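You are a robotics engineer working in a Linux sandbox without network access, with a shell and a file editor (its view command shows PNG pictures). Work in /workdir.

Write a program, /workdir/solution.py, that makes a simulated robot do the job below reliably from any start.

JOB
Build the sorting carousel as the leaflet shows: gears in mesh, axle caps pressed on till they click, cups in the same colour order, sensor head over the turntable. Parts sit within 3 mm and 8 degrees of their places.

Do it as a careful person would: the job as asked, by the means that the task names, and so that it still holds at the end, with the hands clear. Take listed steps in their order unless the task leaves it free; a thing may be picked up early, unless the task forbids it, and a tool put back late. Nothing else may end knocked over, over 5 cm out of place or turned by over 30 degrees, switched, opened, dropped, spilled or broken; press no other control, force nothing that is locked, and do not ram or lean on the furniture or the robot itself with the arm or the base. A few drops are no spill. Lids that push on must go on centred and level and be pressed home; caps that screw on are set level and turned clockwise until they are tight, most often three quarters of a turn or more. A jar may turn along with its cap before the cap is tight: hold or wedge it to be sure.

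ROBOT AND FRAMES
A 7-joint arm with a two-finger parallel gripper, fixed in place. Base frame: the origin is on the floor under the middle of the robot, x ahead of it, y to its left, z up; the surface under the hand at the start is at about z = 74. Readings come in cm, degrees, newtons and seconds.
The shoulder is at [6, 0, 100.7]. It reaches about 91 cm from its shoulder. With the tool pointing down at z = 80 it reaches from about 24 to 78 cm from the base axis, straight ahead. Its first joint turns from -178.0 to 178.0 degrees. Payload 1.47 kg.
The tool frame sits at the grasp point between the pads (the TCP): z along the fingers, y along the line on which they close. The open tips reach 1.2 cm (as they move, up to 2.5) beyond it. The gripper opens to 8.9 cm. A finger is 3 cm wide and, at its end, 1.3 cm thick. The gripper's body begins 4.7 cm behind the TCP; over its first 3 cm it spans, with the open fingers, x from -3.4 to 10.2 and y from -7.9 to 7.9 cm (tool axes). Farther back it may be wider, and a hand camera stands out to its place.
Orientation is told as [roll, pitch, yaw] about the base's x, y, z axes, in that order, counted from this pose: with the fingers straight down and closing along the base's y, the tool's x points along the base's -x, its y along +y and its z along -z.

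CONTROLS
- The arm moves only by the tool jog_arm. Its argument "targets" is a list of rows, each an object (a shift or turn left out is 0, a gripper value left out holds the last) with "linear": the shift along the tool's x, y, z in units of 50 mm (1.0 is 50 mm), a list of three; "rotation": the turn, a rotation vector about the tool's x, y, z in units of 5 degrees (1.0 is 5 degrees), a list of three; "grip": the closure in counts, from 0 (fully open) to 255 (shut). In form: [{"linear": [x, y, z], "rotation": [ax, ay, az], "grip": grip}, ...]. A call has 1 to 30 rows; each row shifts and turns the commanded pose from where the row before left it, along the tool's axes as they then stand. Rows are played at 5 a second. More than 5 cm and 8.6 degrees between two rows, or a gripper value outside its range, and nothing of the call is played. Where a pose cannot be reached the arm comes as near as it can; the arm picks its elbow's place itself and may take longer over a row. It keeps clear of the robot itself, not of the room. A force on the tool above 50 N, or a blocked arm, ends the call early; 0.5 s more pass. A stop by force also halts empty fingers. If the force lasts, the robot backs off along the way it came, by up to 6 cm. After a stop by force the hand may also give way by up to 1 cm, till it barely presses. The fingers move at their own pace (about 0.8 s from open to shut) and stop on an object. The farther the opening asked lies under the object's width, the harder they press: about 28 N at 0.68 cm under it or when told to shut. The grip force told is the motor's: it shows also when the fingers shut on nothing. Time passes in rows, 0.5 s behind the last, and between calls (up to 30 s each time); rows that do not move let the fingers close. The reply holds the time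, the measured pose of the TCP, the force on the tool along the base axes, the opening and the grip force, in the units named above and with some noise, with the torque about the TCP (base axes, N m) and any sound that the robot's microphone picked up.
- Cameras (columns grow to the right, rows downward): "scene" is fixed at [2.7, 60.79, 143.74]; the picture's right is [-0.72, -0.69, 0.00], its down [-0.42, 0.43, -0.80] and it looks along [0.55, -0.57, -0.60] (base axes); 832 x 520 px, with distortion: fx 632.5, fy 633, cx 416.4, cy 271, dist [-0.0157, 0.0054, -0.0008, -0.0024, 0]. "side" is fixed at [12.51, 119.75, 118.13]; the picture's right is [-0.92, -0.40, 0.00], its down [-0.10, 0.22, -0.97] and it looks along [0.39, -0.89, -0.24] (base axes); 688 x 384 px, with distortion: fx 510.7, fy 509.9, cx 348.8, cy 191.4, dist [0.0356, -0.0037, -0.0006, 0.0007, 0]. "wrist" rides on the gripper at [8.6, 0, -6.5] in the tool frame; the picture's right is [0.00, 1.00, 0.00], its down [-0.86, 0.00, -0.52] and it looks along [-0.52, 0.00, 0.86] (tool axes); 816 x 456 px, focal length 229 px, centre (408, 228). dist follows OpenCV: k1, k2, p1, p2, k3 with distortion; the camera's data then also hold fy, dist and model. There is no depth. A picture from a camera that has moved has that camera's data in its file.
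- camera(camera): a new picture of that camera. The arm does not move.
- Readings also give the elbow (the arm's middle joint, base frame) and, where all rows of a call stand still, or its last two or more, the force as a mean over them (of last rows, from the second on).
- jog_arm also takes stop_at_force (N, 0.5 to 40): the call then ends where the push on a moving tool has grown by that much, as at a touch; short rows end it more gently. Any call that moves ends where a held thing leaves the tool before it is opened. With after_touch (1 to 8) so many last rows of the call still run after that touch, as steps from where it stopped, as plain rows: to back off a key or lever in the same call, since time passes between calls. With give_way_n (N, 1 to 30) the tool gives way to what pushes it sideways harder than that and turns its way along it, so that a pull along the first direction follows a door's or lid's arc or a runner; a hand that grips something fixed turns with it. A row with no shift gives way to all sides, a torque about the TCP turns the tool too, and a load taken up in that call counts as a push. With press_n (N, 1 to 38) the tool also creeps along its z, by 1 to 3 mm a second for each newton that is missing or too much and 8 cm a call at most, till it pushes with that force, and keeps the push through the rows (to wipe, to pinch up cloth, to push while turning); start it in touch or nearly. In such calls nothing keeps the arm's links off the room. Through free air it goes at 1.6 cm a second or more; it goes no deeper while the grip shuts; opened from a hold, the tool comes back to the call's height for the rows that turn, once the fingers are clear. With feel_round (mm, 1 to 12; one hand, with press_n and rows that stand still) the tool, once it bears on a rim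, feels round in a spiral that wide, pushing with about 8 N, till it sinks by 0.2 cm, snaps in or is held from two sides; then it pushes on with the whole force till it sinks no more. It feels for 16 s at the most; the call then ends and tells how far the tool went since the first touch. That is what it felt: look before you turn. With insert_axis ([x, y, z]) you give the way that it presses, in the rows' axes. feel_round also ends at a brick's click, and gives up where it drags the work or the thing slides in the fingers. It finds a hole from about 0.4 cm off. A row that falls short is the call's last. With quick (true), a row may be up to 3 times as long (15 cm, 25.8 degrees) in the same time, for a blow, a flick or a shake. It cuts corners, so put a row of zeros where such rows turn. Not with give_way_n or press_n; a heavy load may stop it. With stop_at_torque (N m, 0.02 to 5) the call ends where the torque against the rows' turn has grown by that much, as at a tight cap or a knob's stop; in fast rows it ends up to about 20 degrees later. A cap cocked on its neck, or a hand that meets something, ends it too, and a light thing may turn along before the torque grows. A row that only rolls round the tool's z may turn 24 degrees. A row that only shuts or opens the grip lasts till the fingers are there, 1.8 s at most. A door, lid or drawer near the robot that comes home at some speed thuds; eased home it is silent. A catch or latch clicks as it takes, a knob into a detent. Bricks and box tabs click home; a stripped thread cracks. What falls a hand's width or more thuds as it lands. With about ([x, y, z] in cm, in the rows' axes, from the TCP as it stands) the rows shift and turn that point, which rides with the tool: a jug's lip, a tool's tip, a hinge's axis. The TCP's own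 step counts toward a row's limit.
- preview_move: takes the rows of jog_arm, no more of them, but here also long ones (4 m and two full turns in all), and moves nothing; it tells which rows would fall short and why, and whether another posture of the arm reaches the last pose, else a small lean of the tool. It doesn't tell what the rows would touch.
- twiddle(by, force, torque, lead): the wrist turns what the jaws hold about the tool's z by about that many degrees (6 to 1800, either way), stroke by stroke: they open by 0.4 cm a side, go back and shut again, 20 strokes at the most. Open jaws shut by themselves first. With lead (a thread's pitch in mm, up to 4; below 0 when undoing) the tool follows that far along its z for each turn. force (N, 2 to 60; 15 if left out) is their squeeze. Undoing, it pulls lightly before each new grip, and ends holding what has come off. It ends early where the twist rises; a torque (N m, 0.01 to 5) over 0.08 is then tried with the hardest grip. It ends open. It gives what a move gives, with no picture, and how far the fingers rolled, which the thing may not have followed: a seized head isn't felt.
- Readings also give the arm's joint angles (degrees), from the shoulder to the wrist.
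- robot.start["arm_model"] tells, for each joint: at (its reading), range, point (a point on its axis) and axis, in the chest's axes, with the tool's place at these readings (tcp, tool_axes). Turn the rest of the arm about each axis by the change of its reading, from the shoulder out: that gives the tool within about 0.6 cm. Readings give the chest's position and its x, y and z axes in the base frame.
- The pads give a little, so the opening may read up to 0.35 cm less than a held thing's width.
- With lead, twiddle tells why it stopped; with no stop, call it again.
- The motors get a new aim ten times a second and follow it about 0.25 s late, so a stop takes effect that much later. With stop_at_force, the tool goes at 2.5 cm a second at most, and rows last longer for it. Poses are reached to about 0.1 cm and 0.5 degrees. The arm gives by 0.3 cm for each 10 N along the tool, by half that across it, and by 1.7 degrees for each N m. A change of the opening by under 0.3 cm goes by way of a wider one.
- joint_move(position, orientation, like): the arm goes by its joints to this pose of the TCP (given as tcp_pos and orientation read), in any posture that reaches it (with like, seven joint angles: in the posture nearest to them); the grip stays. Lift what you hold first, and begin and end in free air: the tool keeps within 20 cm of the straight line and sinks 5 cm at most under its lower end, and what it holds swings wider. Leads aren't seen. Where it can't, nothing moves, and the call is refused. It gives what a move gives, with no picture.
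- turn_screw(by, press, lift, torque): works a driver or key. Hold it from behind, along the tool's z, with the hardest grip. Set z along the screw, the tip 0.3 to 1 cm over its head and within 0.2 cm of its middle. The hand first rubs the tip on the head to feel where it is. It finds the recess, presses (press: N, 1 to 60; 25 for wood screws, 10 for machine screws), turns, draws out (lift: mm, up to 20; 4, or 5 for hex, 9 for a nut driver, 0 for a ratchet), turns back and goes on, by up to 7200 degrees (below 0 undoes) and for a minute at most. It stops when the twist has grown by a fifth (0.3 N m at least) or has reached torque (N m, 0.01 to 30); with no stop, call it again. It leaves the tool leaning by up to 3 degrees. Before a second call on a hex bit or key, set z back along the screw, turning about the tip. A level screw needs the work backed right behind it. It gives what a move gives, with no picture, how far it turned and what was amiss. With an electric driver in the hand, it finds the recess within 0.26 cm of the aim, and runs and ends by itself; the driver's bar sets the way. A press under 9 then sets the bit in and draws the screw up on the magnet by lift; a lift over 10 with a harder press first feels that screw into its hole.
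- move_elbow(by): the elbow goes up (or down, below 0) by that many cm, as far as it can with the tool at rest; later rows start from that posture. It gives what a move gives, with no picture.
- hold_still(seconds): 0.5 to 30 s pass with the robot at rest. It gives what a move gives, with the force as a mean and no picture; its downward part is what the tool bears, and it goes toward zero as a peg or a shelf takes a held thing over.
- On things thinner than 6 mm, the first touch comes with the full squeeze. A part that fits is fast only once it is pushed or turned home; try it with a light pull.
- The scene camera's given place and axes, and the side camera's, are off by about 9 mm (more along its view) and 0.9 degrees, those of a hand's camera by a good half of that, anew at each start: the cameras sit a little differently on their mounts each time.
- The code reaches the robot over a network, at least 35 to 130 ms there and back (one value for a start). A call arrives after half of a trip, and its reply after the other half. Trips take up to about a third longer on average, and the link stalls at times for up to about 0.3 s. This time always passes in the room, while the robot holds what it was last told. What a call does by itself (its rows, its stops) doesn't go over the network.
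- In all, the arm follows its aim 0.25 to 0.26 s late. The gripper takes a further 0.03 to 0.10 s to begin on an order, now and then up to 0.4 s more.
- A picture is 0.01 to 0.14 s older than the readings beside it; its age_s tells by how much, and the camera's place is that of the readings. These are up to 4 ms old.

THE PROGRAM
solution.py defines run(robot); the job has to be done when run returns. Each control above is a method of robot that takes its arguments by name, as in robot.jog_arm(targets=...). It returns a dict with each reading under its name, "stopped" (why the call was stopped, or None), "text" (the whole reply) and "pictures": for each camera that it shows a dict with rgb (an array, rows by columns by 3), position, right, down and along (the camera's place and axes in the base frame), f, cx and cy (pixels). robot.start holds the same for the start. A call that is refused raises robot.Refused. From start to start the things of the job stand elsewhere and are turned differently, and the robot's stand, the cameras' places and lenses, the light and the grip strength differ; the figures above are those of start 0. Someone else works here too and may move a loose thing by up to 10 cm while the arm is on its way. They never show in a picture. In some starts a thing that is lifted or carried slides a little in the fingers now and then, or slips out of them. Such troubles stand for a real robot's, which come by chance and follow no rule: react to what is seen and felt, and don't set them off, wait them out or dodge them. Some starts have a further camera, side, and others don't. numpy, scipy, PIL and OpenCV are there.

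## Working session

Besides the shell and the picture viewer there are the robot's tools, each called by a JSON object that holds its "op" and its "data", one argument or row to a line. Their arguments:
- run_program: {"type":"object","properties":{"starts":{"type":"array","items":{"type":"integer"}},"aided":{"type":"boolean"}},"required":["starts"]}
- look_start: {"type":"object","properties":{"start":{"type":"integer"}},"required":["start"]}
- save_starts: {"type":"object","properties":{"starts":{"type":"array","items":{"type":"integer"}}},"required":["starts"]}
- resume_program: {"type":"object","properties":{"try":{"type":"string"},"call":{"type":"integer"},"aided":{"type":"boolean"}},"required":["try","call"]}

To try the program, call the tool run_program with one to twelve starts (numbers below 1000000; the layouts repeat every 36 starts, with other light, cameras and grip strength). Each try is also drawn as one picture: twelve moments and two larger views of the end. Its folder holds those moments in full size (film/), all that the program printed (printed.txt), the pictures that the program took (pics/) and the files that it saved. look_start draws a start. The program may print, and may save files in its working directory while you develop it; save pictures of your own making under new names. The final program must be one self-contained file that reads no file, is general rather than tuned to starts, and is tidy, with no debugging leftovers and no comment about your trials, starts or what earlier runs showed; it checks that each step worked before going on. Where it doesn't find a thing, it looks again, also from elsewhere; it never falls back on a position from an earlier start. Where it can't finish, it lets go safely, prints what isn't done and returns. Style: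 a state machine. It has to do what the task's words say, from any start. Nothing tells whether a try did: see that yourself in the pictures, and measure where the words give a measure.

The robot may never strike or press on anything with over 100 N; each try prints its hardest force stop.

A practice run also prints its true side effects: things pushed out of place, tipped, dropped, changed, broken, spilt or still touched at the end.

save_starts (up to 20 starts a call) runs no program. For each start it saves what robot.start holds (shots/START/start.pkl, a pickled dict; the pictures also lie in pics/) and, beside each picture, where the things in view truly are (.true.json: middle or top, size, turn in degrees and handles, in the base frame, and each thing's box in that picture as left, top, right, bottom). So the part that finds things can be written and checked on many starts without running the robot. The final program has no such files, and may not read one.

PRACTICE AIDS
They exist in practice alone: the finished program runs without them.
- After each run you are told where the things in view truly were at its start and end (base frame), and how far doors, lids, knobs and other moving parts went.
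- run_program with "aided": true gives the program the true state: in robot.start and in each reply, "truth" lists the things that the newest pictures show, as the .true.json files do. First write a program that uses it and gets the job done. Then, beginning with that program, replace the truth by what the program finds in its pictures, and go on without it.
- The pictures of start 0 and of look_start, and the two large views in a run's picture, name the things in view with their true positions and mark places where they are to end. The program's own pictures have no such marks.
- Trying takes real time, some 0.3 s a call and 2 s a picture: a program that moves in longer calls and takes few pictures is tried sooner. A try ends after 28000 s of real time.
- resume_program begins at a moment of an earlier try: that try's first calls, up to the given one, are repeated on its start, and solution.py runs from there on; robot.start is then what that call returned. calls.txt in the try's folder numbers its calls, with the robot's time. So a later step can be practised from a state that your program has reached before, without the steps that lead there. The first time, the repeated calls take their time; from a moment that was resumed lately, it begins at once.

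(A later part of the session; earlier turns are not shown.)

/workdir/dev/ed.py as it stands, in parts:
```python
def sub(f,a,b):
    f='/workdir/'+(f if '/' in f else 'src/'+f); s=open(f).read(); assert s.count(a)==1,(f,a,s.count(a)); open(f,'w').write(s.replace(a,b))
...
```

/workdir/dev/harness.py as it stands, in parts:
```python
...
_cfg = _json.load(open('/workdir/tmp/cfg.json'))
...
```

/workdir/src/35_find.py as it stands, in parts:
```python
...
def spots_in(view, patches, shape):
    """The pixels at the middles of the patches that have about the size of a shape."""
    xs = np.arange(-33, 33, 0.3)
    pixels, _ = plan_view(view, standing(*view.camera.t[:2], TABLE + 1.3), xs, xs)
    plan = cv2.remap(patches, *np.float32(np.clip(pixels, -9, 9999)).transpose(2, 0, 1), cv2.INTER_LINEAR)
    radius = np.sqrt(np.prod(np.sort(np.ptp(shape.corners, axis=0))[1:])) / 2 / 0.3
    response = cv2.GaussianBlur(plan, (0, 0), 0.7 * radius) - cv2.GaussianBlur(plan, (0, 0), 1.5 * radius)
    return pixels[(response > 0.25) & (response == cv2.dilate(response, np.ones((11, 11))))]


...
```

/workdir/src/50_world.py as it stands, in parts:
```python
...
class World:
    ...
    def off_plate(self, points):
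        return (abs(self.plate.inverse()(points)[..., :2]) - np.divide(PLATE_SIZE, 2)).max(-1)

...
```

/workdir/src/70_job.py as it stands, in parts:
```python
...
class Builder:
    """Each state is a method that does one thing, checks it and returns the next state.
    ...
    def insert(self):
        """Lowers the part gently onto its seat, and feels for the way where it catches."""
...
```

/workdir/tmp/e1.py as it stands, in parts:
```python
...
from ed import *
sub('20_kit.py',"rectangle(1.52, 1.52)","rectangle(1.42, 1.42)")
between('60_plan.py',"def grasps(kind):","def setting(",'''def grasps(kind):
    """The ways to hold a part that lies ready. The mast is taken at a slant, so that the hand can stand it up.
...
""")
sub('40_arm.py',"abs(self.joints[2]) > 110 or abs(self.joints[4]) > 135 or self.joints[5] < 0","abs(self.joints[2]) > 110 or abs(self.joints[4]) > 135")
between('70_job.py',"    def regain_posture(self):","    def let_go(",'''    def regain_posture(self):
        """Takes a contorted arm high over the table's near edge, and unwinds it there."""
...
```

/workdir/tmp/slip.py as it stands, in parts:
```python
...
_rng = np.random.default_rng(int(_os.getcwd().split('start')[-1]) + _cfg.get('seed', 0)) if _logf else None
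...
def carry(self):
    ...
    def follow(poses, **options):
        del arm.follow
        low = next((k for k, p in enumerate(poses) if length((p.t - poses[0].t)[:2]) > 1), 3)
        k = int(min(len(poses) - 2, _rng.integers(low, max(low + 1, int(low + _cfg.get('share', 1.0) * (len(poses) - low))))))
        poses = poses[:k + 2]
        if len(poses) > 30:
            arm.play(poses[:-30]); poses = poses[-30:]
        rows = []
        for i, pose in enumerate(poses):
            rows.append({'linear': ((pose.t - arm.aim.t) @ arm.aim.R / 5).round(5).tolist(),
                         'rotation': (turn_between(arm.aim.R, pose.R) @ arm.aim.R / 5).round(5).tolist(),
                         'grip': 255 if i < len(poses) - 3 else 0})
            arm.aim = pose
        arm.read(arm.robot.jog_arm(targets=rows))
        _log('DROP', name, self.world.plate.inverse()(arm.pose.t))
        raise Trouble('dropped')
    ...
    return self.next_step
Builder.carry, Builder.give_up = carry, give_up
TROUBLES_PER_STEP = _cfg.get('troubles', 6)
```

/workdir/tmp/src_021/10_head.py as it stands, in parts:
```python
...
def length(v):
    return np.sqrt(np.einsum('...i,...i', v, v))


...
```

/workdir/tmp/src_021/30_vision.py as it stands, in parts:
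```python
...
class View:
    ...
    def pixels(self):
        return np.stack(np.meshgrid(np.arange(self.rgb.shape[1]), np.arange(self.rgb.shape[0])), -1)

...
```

View /workdir/tmp/a.png

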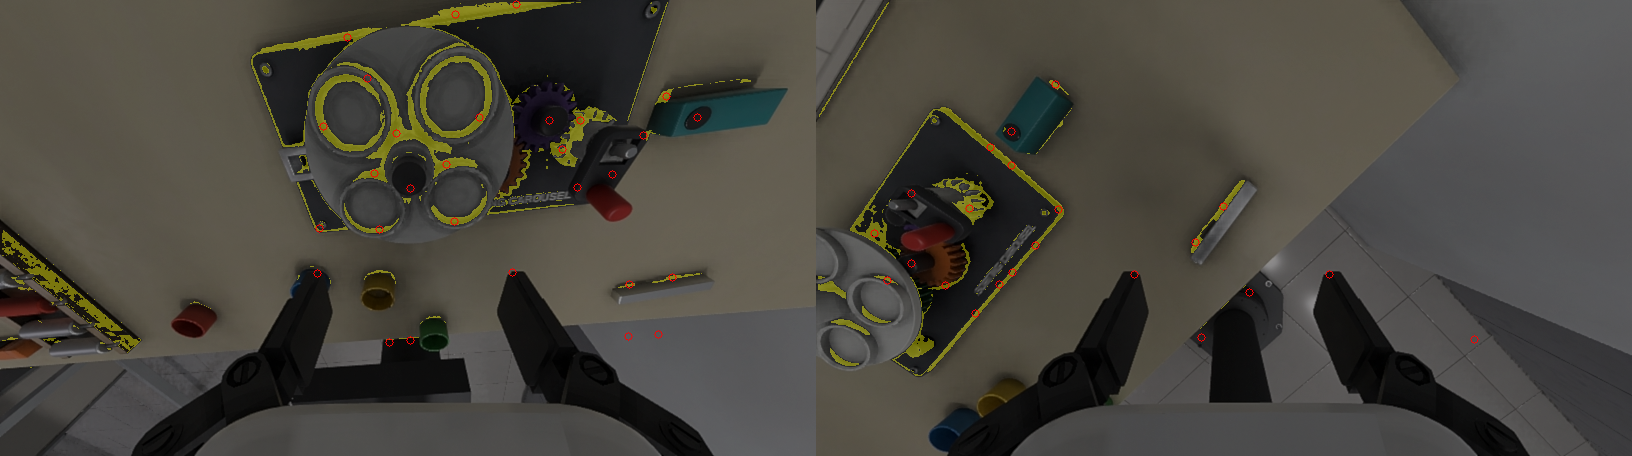

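```bash
cd /workdir && python - <<'E'
import sys; sys.path.insert(0,'dev')
from ed import *
K,F,A,W,P,J='20_kit.py','35_find.py','40_arm.py','50_world.py','60_plan.py','70_job.py'
sub(F,'''    return pixels[(response > 0.25) & (response == cv2.dilate(response, np.ones((11, 11))))]''',
'''    coloured = cv2.GaussianBlur(np.maximum(plan, 0), (0, 0), 0.7 * radius) > 0.15
    return pixels[coloured & (response > 0.25) & (response == cv2.dilate(response, np.ones((11, 11))))]''')
sub('tmp/slip.py','''        poses = poses[:k + 2]
''','''        if _cfg.get('late'):
            over = [i for i, p in enumerate(poses[:-2]) if self.world.off_plate(p.t) < 1 and length((p.t - poses[-1].t)[:2]) > 2]
            k = int(_rng.choice(over)) + 1 if over else k
        poses = poses[:k + 2]
''')
sub('tmp/slip.py','''Builder.carry, Builder.give_up = carry, give_up''','''_scan = Builder.scan
def scan(self):
    try:
        return _scan(self)
    except Trouble:
        self.troubles += 3
        raise
Builder.carry, Builder.give_up, Builder.scan = carry, give_up, scan''')
E
dev/build.sh '{"patch":"slip.py","drop":[""],"late":1,"troubles":8,"seed":2,"only":{"2":["bush","large gear","medium","small","pinion","cap for the medium","cap for the small"],"4":["bush","large gear","medium","small","pinion","cap for the medium","cap for the small"]}}'
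```

```text
(no output)
```

{"op": "run_program", "data": {
  "starts": [2,4],
  "aided": true
}}

```text
start 2: the program ran to its end; ended at 1963 s after 616 calls; force stops 0; side effects: sc cap2 on the floor; picture: runs/024_start2/film.png
truly, at the start (base frame, cm): large gear middle [60.7, -30.8, 75.9], turned 108.0 degrees; medium gear middle [59.9, -45.5, 74.5], turned 43.0 degrees; small gear middle [50.3, -50.0, 74.5], turned -3.0 degrees; pinion middle [38.6, -44.8, 75.9], turned 29.0 degrees; brass bush middle [50.8, 2.0, 74.7], turned 77.0 degrees; brass bush middle [64.9, 16.0, 74.7], turned -87.0 degrees; brass bush middle [40.2, -14.3, 74.7], turned 132.0 degrees; brass bush middle [43.7, -20.7, 74.7], turned -17.0 degrees; turntable middle [55.6, 29.8, 75.5], turned -53.0 degrees; red sorting cup middle [71.5, 20.0, 75.2], turned 4.0 degrees; green sorting cup middle [45.7, -4.2, 75.2], turned -39.0 degrees; blue sorting cup middle [40.7, 16.9, 75.2], turned 177.0 degrees; yellow sorting cup middle [41.0, 35.3, 75.2], turned -73.0 degrees; crank handle middle [70.1, -18.5, 75.8], turned -85.0 degrees; square mast middle [48.6, -20.8, 74.7], turned 7.0 degrees; sensor head middle [46.2, -35.5, 75.2], turned 49.0 degrees
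truly, at the end (base frame, cm): 
bush for the large gear: dropped
bush for the medium gear: dropped
bush for the small gear: dropped
bush for the pinion: nothing of the right width is between the fingers
bush for the pinion: dropped
bush for the pinion: the fingers met something
large gear: dropped
medium gear: dropped
small gear: dropped
pinion: dropped
cap for the medium gear: dropped
cap for the small gear: dropped
The carousel is built.
real 1879 calls 615

start 4: the program ran to its end; ended at 2003 s after 626 calls; force stops 0; side effects: none; picture: runs/024_start4/film.png
truly, at the start (base frame, cm): large gear middle [70.9, -17.8, 75.9], turned 125.0 degrees; medium gear middle [59.4, -38.4, 74.5], turned -139.0 degrees; small gear middle [51.0, -15.0, 74.5], turned -49.0 degrees; pinion middle [65.7, -28.7, 75.9], turned 23.0 degrees; brass bush middle [54.6, -6.8, 74.7], turned 9.0 degrees; brass bush middle [49.2, 4.3, 74.7], turned 104.0 degrees; brass bush middle [52.0, -21.3, 74.7], turned 0.0 degrees; brass bush middle [44.6, -2.9, 74.7], turned 28.0 degrees; turntable middle [65.6, 29.4, 75.5], turned 1.0 degrees; red sorting cup middle [47.9, 14.0, 75.2], turned -71.0 degrees; green sorting cup middle [46.5, 43.3, 75.2], turned 119.0 degrees; blue sorting cup middle [45.9, 34.5, 75.2], turned -22.0 degrees; yellow sorting cup middle [52.9, 25.4, 75.2], turned -102.0 degrees; crank handle middle [47.9, -40.1, 75.8], turned -57.0 degrees; square mast middle [43.5, -14.6, 74.7], turned -4.0 degrees; sensor head middle [60.2, -19.2, 75.2], turned 100.0 degrees
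truly, at the end (base frame, cm): large gear middle [66.0, 8.1, 78.3], turned 1.0 degrees; medium gear middle [64.0, 2.0, 76.9], turned -165.0 degrees; small gear middle [67.0, -1.4, 76.9], turned -26.0 degrees; pinion middle [65.3, -4.7, 78.3], turned -5.0 degrees; brass bush middle [66.0, 8.2, 75.7], turned 11.0 degrees; brass bush middle [65.2, -4.7, 75.7], turned 114.0 degrees; brass bush middle [67.0, -1.4, 75.7], turned 161.0 degrees; brass bush middle [64.0, 2.0, 75.7], turned 46.0 degrees; turntable middle [65.6, 29.4, 75.5], turned 1.0 degrees; red sorting cup middle [47.9, 14.0, 75.2], turned -71.0 degrees; green sorting cup middle [46.5, 43.3, 75.2], turned 119.0 degrees; blue sorting cup middle [45.9, 34.5, 75.2], turned -22.0 degrees; yellow sorting cup middle [52.9, 25.4, 75.2], turned -102.0 degrees; crank handle middle [47.9, -40.1, 75.8], turned -57.0 degrees; square mast middle [43.5, -14.6, 74.7], turned -4.0 degrees; sensor head middle [60.0, -21.9, 75.2], turned 104.0 degrees
bush for the large gear: dropped
bush for the large gear: the arm did not get there (stopped in row 10: the held thing left the tool; the commanded pose is now the measured one)
bush for the medium gear: dropped
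bush for the small gear: dropped
bush for the pinion: dropped
large gear: dropped
medium gear: dropped
small gear: dropped
pinion: dropped
cap for the medium gear: dropped
cap for the small gear: dropped
The carousel is built.
real 1985 calls 625
```

```bash
cd /workdir && ls && ls src dev && wc -l src/*.py && dev/sum.sh 024_start2 024_start4 | grep -E '^==|!!|E#|FEEL' | cut -c1-300 | head -120
```

```text
dev
pics
runs
shots
solution.py
src
start0
tmp
dev:
__pycache__
ba.py
base.py
bright.py
build.sh
cam.py
colstat.py
costs.py
ed.py
exam.py
exp_motion.py
geo_cap.py
geo_parts.py
geo_plate.py
geofit.py
harness.py
hues.py
inhand.py
lg.sh
maps.py
mont.py
plan_all.py
prof.py
reach.py
slides.py
sq.py
sum.sh
surv.py
sweep.py
test_start.py
viz.py

src:
10_head.py
20_kit.py
30_vision.py
35_find.py
40_arm.py
50_world.py
60_plan.py
70_job.py
  207 src/10_head.py
  127 src/20_kit.py
  166 src/30_vision.py
  364 src/35_find.py
  216 src/40_arm.py
  178 src/50_world.py
  245 src/60_plan.py
  476 src/70_job.py
 1979 total
== 024_start2
bush large: <survey23> A0.81/c2.99/l10 C#29 c2.04 / !!dropped!! E#40 0.82/a1/z1.03 R3.10/l17>17/a0 <put_down51> E#60 0.90/a0/z0.00 A0.95/c2.71/l10 C#68 c1.96 0.59/0.72 g1.33 K#76 [0.64 0.36 0.48]
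bush medium: A0.88/c1.10/l0 A0.69/c0.98/l0 C#84 c0.97 / !!dropped!! E#95 0.83/a1/z1.06 R2.61/l18>17/a0 <put_down106> E#116 0.87/a0/z0.00 A0.94/c1.10/l0 C#123 c0.94 0.58/0.81 g0.30 K#131 [0.69 0.32 0.58]
bush small: A0.95/c1.00/l0 C#137 c0.80 / !!dropped!! E#148 0.78/a1/z1.00 R2.60/l-1>0/a0 <put_down159> E#167 0.94/a0/z0.00 A0.91/c0.94/l0 C#175 c0.94 0.15/0.81 C#177 c0.76 0.79/0.80 g0.40 K#188 [0.55 0.42 0.5]
bush pinion: A0.91/c0.94/l0 !!nothing of the right width is between th!! E#204 0.97/a0/z0.00 A0.92/c0.97/l0 C#211 c0.74 / !!dropped!! E#222 0.74/a84/z-0.02 R5.07/l-0>58/a26 !!the fingers met something!! E#235 0.78/a85/z-0.09 R7.12/l11>58/a38 <put_down245> E#255 0.87/a0/z0.00 A0.86/c1.23/l0 C#263 c0.
large: A0.71/c0.13/l0 C#280 c0.00 / !!dropped!! E#293 0.63/a141/z-0.08 R5.10/l-35>58/a50 <put_down303> E#311 0.65/a0/z0.00 A0.74/c0.13/l0 C#321 c0.00 0.71/0.71 g0.00 K#330 [0.82 0.81 0.18]
medium: I0.73 A0.99/c0.83/l10 C#338 c0.00 / !!dropped!! E#349 0.97/a0/z1.01 R1.33/l0>0/a0 <put_down359> E#367 0.93/a0/z0.00 I0.80 A0.92/c0.70/l0 C#376 c0.00 0.86/0.88 g-0.02 K#386 [0.92 0.29 0.22]
small: I0.88 A0.88/c3.11/l10 C#395 c2.03 / !!dropped!! E#406 0.83/a20/z0.06 R1.98/l-8>10/a0 <put_down416> E#424 0.87/a0/z0.00 I0.92 A0.90/c2.86/l10 C#434 c2.05 0.78/0.78 g-0.00 K#441 [0.89 0.85 0.26]
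pinion: I0.84,0.83 A0.69/c0.77/l0 A0.76/c0.56/l0 C#451 c0.00 / !!dropped!! E#466 0.69/a0/z1.00 R0.19/l0>0/a0 <put_down477> E#488 0.72/a0/z0.00 I0.80,0.83 A0.70/c0.55/l0 C#498 c0.00 0.74/0.81 g0.00 K#505 [0.71 0.66 0.41]
cap medium: A1.00/c1.65/l0 C#511 c1.25 / !!dropped!! E#524 0.37/a130/z0.75 E#542 0.30/a160/z0.95 A0.99/c1.91/l0 C#551 c1.63 0.75/0.98 g0.09 s-0.03 K#560 [0.95 0.41 0.21]
cap small: A1.00/c1.46/l0 C#569 c1.31 / !!dropped!! E#580 0.35/a158/z0.90 A1.00/c1.46/l0 C#603 c1.43 0.57/1.00 g0.09 s-0.03 K#613 [0.54 0.15 0.2]
== 024_start4
bush large: <survey23> A0.73/c2.69/l10 C#31 c2.08 / !!dropped!! E#42 0.90/a88/z0.94 R5.53/l-20>58/a14 <put_down50> !!the arm did not get there (stopped in ro!! E#61 0.85/a0/z0.00 A0.80/c5.40/l0 A0.67/c5.41/l0 C#71 c3.00 0.78/0.81 g1.83 K#78 [0.65 0.48 0.53]
bush medium: A0.95/c0.94/l0 C#87 c0.72 / !!dropped!! E#102 0.87/a1/z0.99 R1.95/l11>10/a0 <put_down112> E#120 0.90/a0/z0.00 A0.98/c0.96/l0 A0.97/c0.94/l0 C#129 c0.74 0.83/0.83 g0.22 K#137 [0.8 0.71 0.45]
bush small: A0.92/c0.94/l0 C#143 c0.67 / !!dropped!! E#156 0.90/a0/z1.00 R2.31/l0>0/a0 <put_down167> E#175 0.93/a0/z0.00 A0.93/c0.94/l0 C#184 c0.83 0.80/0.81 g0.10 K#191 [0.79 0.43 0.53]
bush pinion: A0.90/c0.94/l0 C#199 c1.08 / !!dropped!! E#210 0.93/a89/z-0.02 R4.49/l-7>58/a26 <put_down222> E#230 0.92/a0/z0.00 A0.96/c0.94/l0 C#240 c0.83 0.74/0.73 g0.32 K#247 [0.64 0.43 0.54]
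large: A0.81/c0.13/l0 C#254 c0.00 / !!dropped!! E#279 0.72/a141/z-0.02 R7.53/l33>-26/a82 <put_down289> E#297 0.83/a141/z-0.03 R4.36/l-33>58/a50 <put_down308> E#316 0.79/a0/z0.00 A0.85/c0.13/l0 C#326 c0.00 0.76/0.76 g-0.00 K#332 [0.87 0.86 0.23]
medium: I0.88 A0.97/c0.76/l0 C#341 c0.00 / !!dropped!! E#352 0.98/a0/z1.03 R1.87/l0>0/a0 <put_down362> E#370 0.99/a0/z0.00 I0.85 A0.97/c0.70/l0 C#380 c0.00 0.93/0.94 g-0.01 K#386 [0.99 0.99 0.24]
small: I0.96 A0.94/c2.87/l10 C#396 c1.60 / !!dropped!! E#407 0.99/a0/z0.99 R1.88/l-0>0/a0 <put_down418> E#426 0.93/a0/z0.00 I0.97 A0.97/c2.87/l10 C#436 c1.64 0.83/0.82 g-0.02 K#442 [0.92 0.52 0.33]
pinion: I0.91,0.88 A0.80/c0.38/l0 C#450 c0.25 / !!dropped!! E#471 0.78/a0/z1.02 R0.18/l-0>0/a0 <put_down481> E#489 0.82/a0/z0.00 I0.93,0.88 A0.83/c0.38/l0 C#499 c0.24 0.76/0.84 g0.02 K#506 [0.81 0.5 0.32]
cap medium: A0.91/c2.19/l10 C#515 c1.05 / !!dropped!! E#536 0.23/a104/z0.76 A1.00/c1.53/l0 C#548 c1.13 0.71/0.83 C#550 c2.06 1.00/1.00 g0.09 s-0.10 K#562 [1.0 0.42 0.32]
cap small: A0.99/c1.46/l0 C#570 c1.57 / !!dropped!! E#583 0.55/a43/z0.67 R33.53/l18>-10/a14 <put_down595> E#603 1.00/a0/z0.00 A1.00/c1.46/l0 C#610 c1.37 0.73/0.73 g0.09 s-0.02 K#623 [0.5 0.25 0.25]
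```

```bash
cd /workdir && cat src/10_head.py src/20_kit.py src/30_vision.py
```

```text
"""Builds the sorting carousel of the leaflet, guided by the wrist camera.

Units are cm, degrees and newtons. A part's own frame has its origin in the middle of its
foot (on its bore, if it has one) and z up as the part stands in the finished carousel.
"""
import contextlib
import functools
import itertools

import cv2
import numpy as np
from scipy.spatial import ConvexHull, cKDTree
from scipy.spatial.transform import Rotation

UP = np.array([0.0, 0.0, 1.0])
TABLE = 74.0


# ---------------------------------------------------------------- geometry

class Pose:
    """A rigid placement: rotation matrix R and origin t."""

    def __init__(self, R=np.eye(3), t=(0, 0, 0)):
        self.R, self.t = np.asarray(R, float), np.asarray(t, float)

    def __call__(self, points):
        return np.asarray(points, float) @ self.R.T + self.t

    def __matmul__(self, other):
        return Pose(self.R @ other.R, self(other.t))

    def inverse(self):
        return Pose(self.R.T, -self.R.T @ self.t)

    def moved(self, by):
        return Pose(self.R, self.t + by)

    def raised(self, by):
        return self.moved(UP * by)

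    def turned(self, rotation, about):
        """This pose after a turn (rotation vector, degrees) about a point."""
        R = turn(rotation)
        return Pose(R @ self.R, R @ (self.t - about) + about)

    @property
    def yaw(self):
        return heading(self.R[:, 0])


def turn(vector):
    return cv2.Rodrigues(np.radians(np.asarray(vector, float)))[0]


def turn_between(a, b):
    """The rotation vector (degrees, outer axes) that takes rotation a to rotation b."""
    return Rotation.from_matrix(b @ a.T).as_rotvec(degrees=True)


def standing(x, y, z, yaw=0.0):
    return Pose(turn((0, 0, yaw)), (x, y, z))


def heading(v):
    return float(np.degrees(np.arctan2(v[1], v[0])))


def toward(angle):
    return np.array([np.cos(np.radians(angle)), np.sin(np.radians(angle)), 0.0])


def wrap(angle, period=360.0):
    return (angle + period / 2) % period - period / 2


def first(items):
    return items[0]


def length(v):
    return np.sqrt(np.einsum('...i,...i', v, v))


def unit(v):
    return v / np.maximum(length(v), 1e-9)[..., None]


def circle(radius, at=(0, 0), count=32):
    a = np.arange(count) * 2 * np.pi / count
    return np.c_[np.cos(a), np.sin(a)] * radius + at


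def rectangle(dx, dy, at=(0, 0), corner=0.0):
    """Counter-clockwise outline of a rectangle, with rounded corners if asked."""
    points = []
    for k, sign in enumerate([(1, 1), (-1, 1), (-1, -1), (1, -1)]):
        a = np.radians(90 * k + np.linspace(0, 90, 5 if corner else 1))
        points.append(np.multiply(sign, (dx / 2 - corner, dy / 2 - corner))
                      + corner * np.c_[np.cos(a), np.sin(a)])
    return np.vstack(points) + at


def level(outline, z):
    return np.c_[outline, np.full(len(outline), z)]


def underside(outline):
    return level(outline[::-1], 0)


def prism(outline, low, high, bevel=0.0):
    """The corners of an upright prism whose top edge may be bevelled."""
    if not bevel:
        return np.vstack([level(outline, low), level(outline, high)])
    middle, half = outline.mean(0), np.ptp(outline, axis=0) / 2
    top = middle + (outline - middle) * (half - bevel) / half
    return np.vstack([prism(outline, low, high - bevel), level(top, high)])


def box(x, y, z):
    return np.array(list(itertools.product(x, y, z)), float)


def along_loop(loop, spacing):
    """Evenly spaced points on a closed polyline, and its direction at each."""
    steps = np.roll(loop, -1, 0) - loop
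    ends = np.cumsum(length(steps))
    count = max(8, int(ends[-1] / spacing))
    s = (np.arange(count) + 0.5) * ends[-1] / count
    i = np.searchsorted(ends, s)
    directions = unit(steps[i])
    return loop[i] + steps[i] - directions * (ends[i] - s)[:, None], directions


class Solid:
    """A convex body."""

    def __init__(self, corners):
        self.corners = np.asarray(corners, float)
        self.planes = np.unique(ConvexHull(self.corners).equations.round(5), axis=0)

    def hides(self, points, eye, grow=-0.03):
        """Which points lie behind this body as seen from the eye."""
        normals, offsets = self.planes[:, :3], self.planes[:, 3:] - grow
        start = normals @ points.T + offsets
        change = normals @ eye[:, None] + offsets - start
        with np.errstate(divide='ignore', invalid='ignore'):
            cross = -start / change
        enter = np.where(change < 0, cross, 0).max(0)
        leave = np.where(change >= 0, cross, 1).min(0)
        return np.maximum(enter, 0) < np.minimum(leave, 1)

    def outline(self, eye, spacing):
        """Points on the silhouette, the direction along it and a direction out of the body."""
        middle = self.corners.mean(0)
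        ahead = unit(middle - eye)
        rays = self.corners - eye
        flat = np.delete(rays / (rays @ ahead)[:, None], np.argmax(abs(ahead)), axis=1)
        loop = self.corners[cv2.convexHull(flat.astype(np.float32), returnPoints=False)[:, 0]]
        points, directions = along_loop(loop, spacing)
        return points, directions, unit(points - middle)


class Rim:
    """The edge round a flat face; the loop runs counter-clockwise as seen from outside."""

    def __init__(self, loop, shade, spacing):
        self.points, self.directions = along_loop(loop, min(spacing, np.ptp(loop, axis=0).max() / 10))
        self.normal, self.shade = unit(np.cross(loop, np.roll(loop, -1, 0)).sum(0)), shade
        self.outward = np.cross(self.directions, self.normal)


class Shape:
    """What a thing looks like.

    bodies: (corners, shade) of convex bodies whose silhouettes show;
    rims: (loop, shade) of faces whose edges show when the face is seen squarely enough (facing);
    cores: further bodies, which only hide what is behind them;
    fringes: bodies that only count toward the silhouette, such as a ring of teeth.
    A shade is 1 where the inside of an edge is the brighter side, -1 where it is the darker
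    side and 0 where either may be.
    """

    def __init__(self, bodies, rims=(), cores=(), spacing=0.1, facing=0.1, fringes=()):
        self.bodies = [(Solid(corners), shade) for corners, shade in bodies]
        self.solids = [solid for solid, _ in self.bodies] + [Solid(corners) for corners in cores]
        self.hulls = [solid.corners for solid in self.solids] + list(fringes)
        self.rims = [Rim(loop, shade, spacing) for loop, shade in rims]
        self.spacing, self.facing = spacing, facing
        self.corners = np.vstack([solid.corners for solid in self.solids] + [rim.points for rim in self.rims])
        self.middle = (self.corners.min(0) + self.corners.max(0)).round(2) / 2

    def edges(self, eye):
        """Points, directions, outward directions and shades of the edges seen from the eye."""
        found = [(*solid.outline(eye, self.spacing), shade, np.zeros(3)) for solid, shade in self.bodies]
        found += [(rim.points, rim.directions, rim.outward, rim.shade, rim.normal) for rim in self.rims
                  if rim.normal @ unit(eye - rim.points[0]) > self.facing]
        if not found:
            return *np.zeros((3, 0, 3)), np.zeros(0)
        points, directions, outward = (np.vstack([edge[k] for edge in found]) for k in range(3))
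        shades = np.concatenate([np.full(len(edge[0]), edge[3]) for edge in found])
        seen = ~self.hides(np.vstack([edge[0] + 0.15 * edge[4] for edge in found]), eye)
        return points[seen], directions[seen], outward[seen], shades[seen]

    def hides(self, points, eye, grow=-0.03):
        return np.any([solid.hides(points, eye, grow) for solid in self.solids], axis=0)


# ---------------------------------------------------------------- the kit

MODULE = 0.25
BORE = 0.42
PLATE_SIZE = (28.22, 14.94)
PLATE_TOP = 1.0
# Plate frame: x from the mast's socket toward the crank, y away from the lettering.
AXLES = {'large gear': (-3.53, 0.0, 9.3), 'medium gear': (2.67, -2.03, 4.4),
         'small gear': (6.02, 1.0, 4.4), 'pinion': (9.34, -0.78, 7.39)}
SOCKET = (-12.13, 0.0)
SOCKET_TOP = 3.0
MAST_LENGTH = 10.2
TEETH = {'large gear': 32, 'medium gear': 20, 'small gear': 16, 'pinion': 14}
SEATS = [4.3 * toward(45 + 90 * k)[:2] for k in range(4)]


def gear_outline(teeth):
    pitch = MODULE * teeth / 2
    flank = np.array([(pitch - 0.31, 0.15), (pitch, 0.13), (pitch + 0.18, 0.05)])
    tooth = level(np.vstack([flank * (1, -1), flank[::-1]]), 0)
    return np.vstack([standing(0, 0, 0, 360 * k / teeth)(tooth)[:, :2] for k in range(teeth)])


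def gear_shape(name, hub=False):
    teeth = TEETH[name]
    disc, fringe = (prism(circle(MODULE * teeth / 2 + more), 0, 1) for more in (-0.31, 0.05))
    bodies = [(SQUARE_BLOCK, 0), (prism(circle(1.25), 1, 2.8), 0)] if hub else []
    rims = [(level(gear_outline(teeth), 1), 0), (level(circle(BORE), 3.8 if hub else 1), -1),
            (underside(gear_outline(teeth)), 0), (underside(circle(BORE)), -1)]
    return Shape(bodies, rims, [disc], 0.08, fringes=[fringe])


def cap_corners():
    profile = [(0.88, 0), (0.88, 1.33), (0.76, 1.46), (0.5, 1.54), (0.1, 1.58)]
    return np.vstack([level(circle(r), z) for r, z in profile])


def plate_shape():
    screws = list(itertools.product((-12.99, 12.99), (-6.4, 6.4)))
    rims = [(level(rectangle(side, side, SOCKET), SOCKET_TOP), shade) for side, shade in ((2.56, 1), (1.45, -1))]
    rims += [(level(circle(r, at), PLATE_TOP + 0.3), shade) for at in screws for r, shade in ((0.41, 1), (0.2, -1))]
    cores = [prism(rectangle(2.56, 2.56, SOCKET), PLATE_TOP, SOCKET_TOP)]
    cores += [prism(circle(0.4, (x, y), 12), PLATE_TOP, top, 0.1) for x, y, top in AXLES.values()]
    return Shape([(SLAB, -1)], rims, cores, 0.25)


def cup_shape():
    wall = circle(1.97, count=48)
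    return Shape([(prism(wall, 0, 2.38, 0.04), 0)], [(level(circle(1.76, count=48), 2.38), -1), (underside(wall), 0)])


class Kind:
    """A kind of part.

    period: the turn after which it looks the same (0: round); pitch: that of its teeth;
    hold: how far above its foot the fingertips belong;
    grips: (direction of the camera, width, place between the fingers) in its own frame;
    waist: the height of its widest section; girths: the grips there, for when it has fallen over;
    rests: the tilts at which it lies ready on the table.
    """

    def __init__(self, name, shape, colour, period, hold, grips, waist, rests=(0,)):
        self.name, self.shape, self.colour, self.period = name, shape, colour, period
        self.hold, self.grips, self.waist, self.rests = hold, grips, waist, rests
        self.pitch = 360 / TEETH[name] if name in TEETH else None
        self.girths = [] if name == 'turntable' else grips
        if self.pitch:
            self.girths = all_round(MODULE * TEETH[name] + 0.4, self.pitch, self.pitch / 2)

    def ready(self, place, yaw=0.0):
        """The pose of the part as it lies ready on the table, with its middle over a place."""
        R = turn((0, 0, yaw)) @ turn((0, self.rests[0], 0))
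        return Pose(R, (*(place - R @ self.shape.middle)[:2], TABLE - (self.shape.corners @ R[2]).min()))

    def settled(self, pose):
        """The pose in which a part that is nearly the right way up lies on the table."""
        return self.ready(pose(self.shape.middle), heading(pose.R[:, 2 if self.rests[0] else 0]))

    def askew(self, R):
        """The angle by which this attitude is off the way the part lies ready."""
        tilt = np.degrees(np.arccos(np.clip(R[2, 2], -1, 1)))
        return min(abs(tilt - rest) for rest in self.rests)


def all_round(width, step=15.0, start=0.0):
    return [(angle, width, (0, 0)) for angle in np.arange(start, 360, step)]


def across_and_along(width, span, across_at, along_at):
    return ([(angle, width, (across_at, 0)) for angle in (0, 180)]
            + [(angle, span, (along_at, 0)) for angle in (90, 270)])


SQUARE_BLOCK = prism(rectangle(1.6, 1.6), 2.8, 3.8, 0.1)
SQUARE = Shape([(SQUARE_BLOCK, 0)], [(level(rectangle(side, side), z), 0) for side, z in ((1.6, 3.7), (1.4, 3.8))],
               spacing=0.05)
SLAB = prism(rectangle(*PLATE_SIZE, corner=0.76), 0, PLATE_TOP, 0.05)
PLATE, PLATE_OUTLINE = plate_shape(), Shape([(SLAB, -1)], spacing=0.5)
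BUSH = Shape([(prism(circle(0.885), 0, 1.38), 0)], [(level(circle(0.43), 1.28), 0)], spacing=0.06)
CAP = Shape([(cap_corners(), -1)], [(underside(circle(0.47)), -1)], spacing=0.06, facing=0.2)
TURNTABLE = Shape([(prism(circle(6.69, count=64), 0, 0.45), 0)],
                  [(level(circle(1.39), 3), 1), (level(circle(BORE), 3), -1)]
                  + [(level(circle(r, at), 1.05), shade) for at in SEATS for r, shade in ((2.05, -1), (2.34, 1))],
                  [prism(circle(1.39), 0.45, 3)], 0.2)
CRANK = Shape([(prism(rectangle(5.08, 2.59, (1.24, 0), 0.64), 0, 1, 0.05), 0),
               (prism(circle(0.75, (2.79, 0)), 1, 3.58, 0.2), 0)], [(level(rectangle(1.66, 1.66), 1), 0)])
MAST_FACE = np.array([(0.7, -0.68, 0.08), (0.7, 0.68, 0.08), (0.7, 0.68, 10.12), (0.7, -0.68, 10.12)])
MAST = Shape([], [(standing(0, 0, 0, yaw)(MAST_FACE), 0) for yaw in range(0, 360, 90)],
             [prism(rectangle(1.4, 1.4), 0, MAST_LENGTH)], facing=0.55)
HEAD = Shape([(prism(rectangle(6.78, 2.38, (2.2, 0), 0.1), 0, 2.4, 0.08), 0)],
             [(level(circle(0.815, (4.29, 0)), 2.42), -1), (underside(rectangle(1.42, 1.42)), -1)])
CUP_COLOURS = {'red': 'red', 'green': 'green', 'blue': 'blue', 'yellow': 'gold'}
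KINDS = {kind.name: kind for kind in [
    Kind('bush', BUSH, 'gold', 0, 0.2, all_round(1.77), 0.69, (0, 180)),
    Kind('cap', CAP, 'dark', 0, 0.25, all_round(1.76), 0.7),
    Kind('large gear', gear_shape('large gear', hub=True), 'green', 90, 1.3, all_round(2.5), 0.5),
    Kind('medium gear', gear_shape('medium gear'), 'orange', 18, 0.12, all_round(5.45, 18, 9), 0.5, (0, 180)),
    Kind('small gear', gear_shape('small gear'), 'purple', 22.5, 0.12, all_round(4.43, 22.5, 11.25), 0.5, (0, 180)),
    Kind('pinion', gear_shape('pinion', hub=True), 'pale', 180, 1.3, all_round(2.5), 0.5),
    Kind('turntable', TURNTABLE, 'pale', 90, 1.4, all_round(2.78), 0.22),
    Kind('crank', CRANK, 'dark', 360, 0.15, across_and_along(2.59, 5.08, 0.5, 1.24), 0.5),
    Kind('mast', MAST, 'pale', 90, 6.0, all_round(1.4, 90), 5.1, (90,)),
    Kind('sensor head', HEAD, 'teal', 360, 0.7, across_and_along(2.38, 6.78, 0.8, 2.2), 1.2),
    *[Kind(f'{name} cup', cup_shape(), colour, 0, 1.0, all_round(3.95), 1.19) for name, colour in CUP_COLOURS.items()],
]}


# ---------------------------------------------------------------- fitting shapes to pictures

GIVEN_MOUNT = Pose(np.array([[0, -0.8562, -0.5167], [1, 0, 0], [0, -0.5167, 0.8562]]), (8.62, 0, -6.455))


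def tip_reach(opening):
    """How far the fingertips, which swing on links, reach beyond the grasp point."""
    return float(np.sqrt(5.5 ** 2 - (opening / 2 - 0.89) ** 2) - 3.0)


def finger_bodies(opening):
    """The pads, fingers, links and palm that stand in the wrist camera's picture."""
    tip, y = tip_reach(opening), opening / 2
    bodies = [box((-3.8, 3.8), (-5.5, 5.5), (-8, -4.9))]
    for side in (1, -1):
        bodies.append(box((-1.5, 1.5), side * np.array([y, y + 0.75]), (tip - 3, tip)))
        bodies.append(box((-1.5, 1.5), side * np.array([y, y + 1.5]), (tip - 5, tip - 1)))
        bodies.append(np.vstack([box((-1.9, 1.9), side * np.array([y, y + 3.8]), (tip - 6, tip - 3.8)),
                                 box((-1.9, 1.9), side * np.array([1.0, 5.0]), (-7, -6))]))
    return bodies


class View:
    """A wrist picture, with the tool's pose and the camera's mount on the tool."""

    def __init__(self, picture, tool, opening, mount):
        self.rgb = np.asarray(picture['rgb'], np.float32)
        self.focal = picture['f']
        self.centre = np.array([picture['cx'], picture['cy']]) - 0.5
        self.tool, self.mount = tool, mount
        self.fingers = finger_bodies(opening)
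        self.smooth = cv2.GaussianBlur(self.rgb, (0, 0), 0.6)

    @property
    def camera(self):
        return self.tool @ self.mount

    def pixels(self):
        return np.stack(np.meshgrid(np.arange(self.rgb.shape[1]), np.arange(self.rgb.shape[0])), -1)

    def project(self, points, mount=None):
        camera = self.tool @ (mount or self.mount)
        q = (np.asarray(points) - camera.t) @ camera.R
        return q[..., :2] / np.maximum(q[..., 2:], 0.01) * self.focal + self.centre

    def on_plane(self, pixels, z):
        """Where the rays through the pixels meet the level plane at height z."""
        flat = (np.asarray(pixels) - self.centre) / self.focal
        rays = np.concatenate([flat, np.ones_like(flat[..., :1])], -1) @ self.camera.R.T
        return self.camera.t + rays * (z - self.camera.t[2]) / np.minimum(rays[..., 2:], -0.01)

    def fill(self, bodies):
        """A mask of the pixels that convex bodies, each given by its corners, cover."""
        mask = np.zeros(self.rgb.shape[:2], np.uint8)
        for corners in bodies:
            pixels = np.clip(self.project(corners), -2e4, 2e4)
            cv2.fillConvexPoly(mask, cv2.convexHull((pixels * 16).round().astype(np.int32)), 1, shift=4)
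        return mask

    def silhouette(self, shape, pose):
        return self.fill(pose(corners) for corners in shape.hulls)

    def open_view(self):
        """The pixels that are clear of the hand and of the picture's border."""
        hand = self.fill(self.tool(body) for body in self.fingers)
        return cv2.dilate(hand, np.ones((5, 5)), borderType=cv2.BORDER_CONSTANT, borderValue=1) == 0

    @staticmethod
    def mask_at(mask, pixels):
        grid = np.clip(pixels, -9, 9999).astype(np.float32)
        return cv2.remap(mask.view(np.uint8), grid[..., 0], grid[..., 1], cv2.INTER_NEAREST) > 0

    def shows(self, points):
        return self.mask_at(self.open_view, self.project(points)[None])[0]

    def sample(self, pixels):
        grid = pixels.astype(np.float32)
        return cv2.remap(self.smooth, grid[..., 0], grid[..., 1], cv2.INTER_LINEAR, borderMode=cv2.BORDER_REPLICATE)

    def contrast(self, pixels, normals, shades, span=0.7):
        """The step in colour across edges; the last axis but one runs over the edges."""
        step = self.sample(pixels - span * normals) - self.sample(pixels + span * normals)
        return np.where(step @ np.ones(3, np.float32) * shades >= 0, length(step) / np.sqrt(3), 0.0)

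    def edges(self, shape, pose, others=()):
        """The shape's visible edge points (own frame), their picture normals and shades."""
        eye = self.camera.t
        own, directions, outward, shades = shape.edges(pose.inverse()(eye))
        if not len(own):
            return own, np.zeros((0, 2)), shades
        points = pose(own)
        seen = self.shows(points)
        for other, place in others:
            back = place.inverse()
            seen[seen] = ~other.hides(back(points[seen]), back(eye), 0.0)
        pixels = self.project(points)
        along = unit(self.project(pose(own + 0.01 * directions)) - pixels)
        normals = np.c_[along[:, 1], -along[:, 0]]
        out = self.project(pose(own + 0.01 * outward)) - pixels
        normals *= np.where((normals * out).sum(1) < 0, -1, 1)[:, None]
        return own[seen], normals[seen], shades[seen]

    def nearest_edges(self, pixels, normals, shades, reach):
        """How far along each normal the picture's edge lies, a weight for it, and whether it darkens there."""
        offsets = np.linspace(-reach, reach, int(4 * reach) + 1)
        strength = self.contrast(pixels + offsets[:, None, None] * normals, normals[None], shades)
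        inner = strength[1:-1]
        peaks = np.where((inner > strength[:-2]) & (inner >= strength[2:]), inner, 0)
        nearness = np.exp(-(offsets[1:-1, None] / (0.8 * reach)) ** 2)
        k, i = np.argmax(np.sqrt(peaks) * nearness, axis=0), np.arange(len(pixels))
        before, top, after = strength[k, i], strength[k + 1, i], strength[k + 2, i]
        fraction = np.clip(0.5 * (before - after) / np.minimum(before - 2 * top + after, -1e-6), -0.5, 0.5)
        miss = offsets[k + 1] + fraction * (offsets[1] - offsets[0])
        inside, outside = self.sample(pixels + (miss + [[-1], [1]])[..., None] * normals).mean(-1)
        return miss, peaks[k, i] / (peaks[k, i] + 15), np.tanh((inside - outside) / 10)


class Fit:
    """A shape's pose in a picture. match is the share of its edges that the picture bears out."""

    def __init__(self, pose, match, count, numbers):
        self.pose, self.match, self.count, self.numbers = pose, match, count, numbers


def fit_edges(views, shape, model, numbers, spreads, reaches=(3, 3, 2, 2, 1.5, 1.5), others=()):
    """Moves a shape till its edges lie on those in the pictures.

    model(numbers) gives the shape's pose and the camera's mount (None: as it is); spreads say
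    how far each number is expected to lie from zero. One more unknown is the blur's bloom, by
    which every edge appears shifted toward its darker side.
    """
    numbers, stiffness = np.array(numbers, float), np.array([*spreads, 0.25]) ** -2
    match = count = 0
    for reach in reaches:
        pose, mount = model(numbers)
        nudged = [model(numbers + 1e-3 * e) for e in np.eye(len(numbers))]
        rows = []
        for view in views:
            view.mount = mount or view.mount
            own, normals, shades = view.edges(shape, pose, others)
            if len(own) >= 10:
                pixels = view.project(pose(own))
                miss, weight, darkening = view.nearest_edges(pixels, normals, shades, reach)
                slopes = [((view.project(p(own), m) - pixels) * normals).sum(1) / 1e-3 for p, m in nudged]
                rows.append(np.column_stack([miss, weight, *slopes, darkening]))
        if not rows:
            return Fit(pose, 0.0, 0, numbers)
        rows = np.vstack(rows)
        miss, weight, slope, left = rows[:, 0], rows[:, 1], rows[:, 2:], rows[:, 0]
        for _ in range(4):
            w = weight / (1 + (left / (0.3 * reach)) ** 2) ** 2
            step = np.linalg.solve(slope.T * w @ slope + np.diag(stiffness),
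                                   slope.T * w @ miss - stiffness * [*numbers, 0])
            left = miss - slope @ step
        numbers += step[:-1]
        match, count = float(np.mean((abs(left) < 0.8) & (weight > 0.25))), len(miss)
    return Fit(model(numbers)[0], match, count, numbers)


def on_level(pose):
    """A model for fit_edges: the pose shifted along x and y, and turned about the vertical."""
    return lambda n: (pose.turned((0, 0, n[2]), pose.t).moved((n[0], n[1], 0)), None)
```

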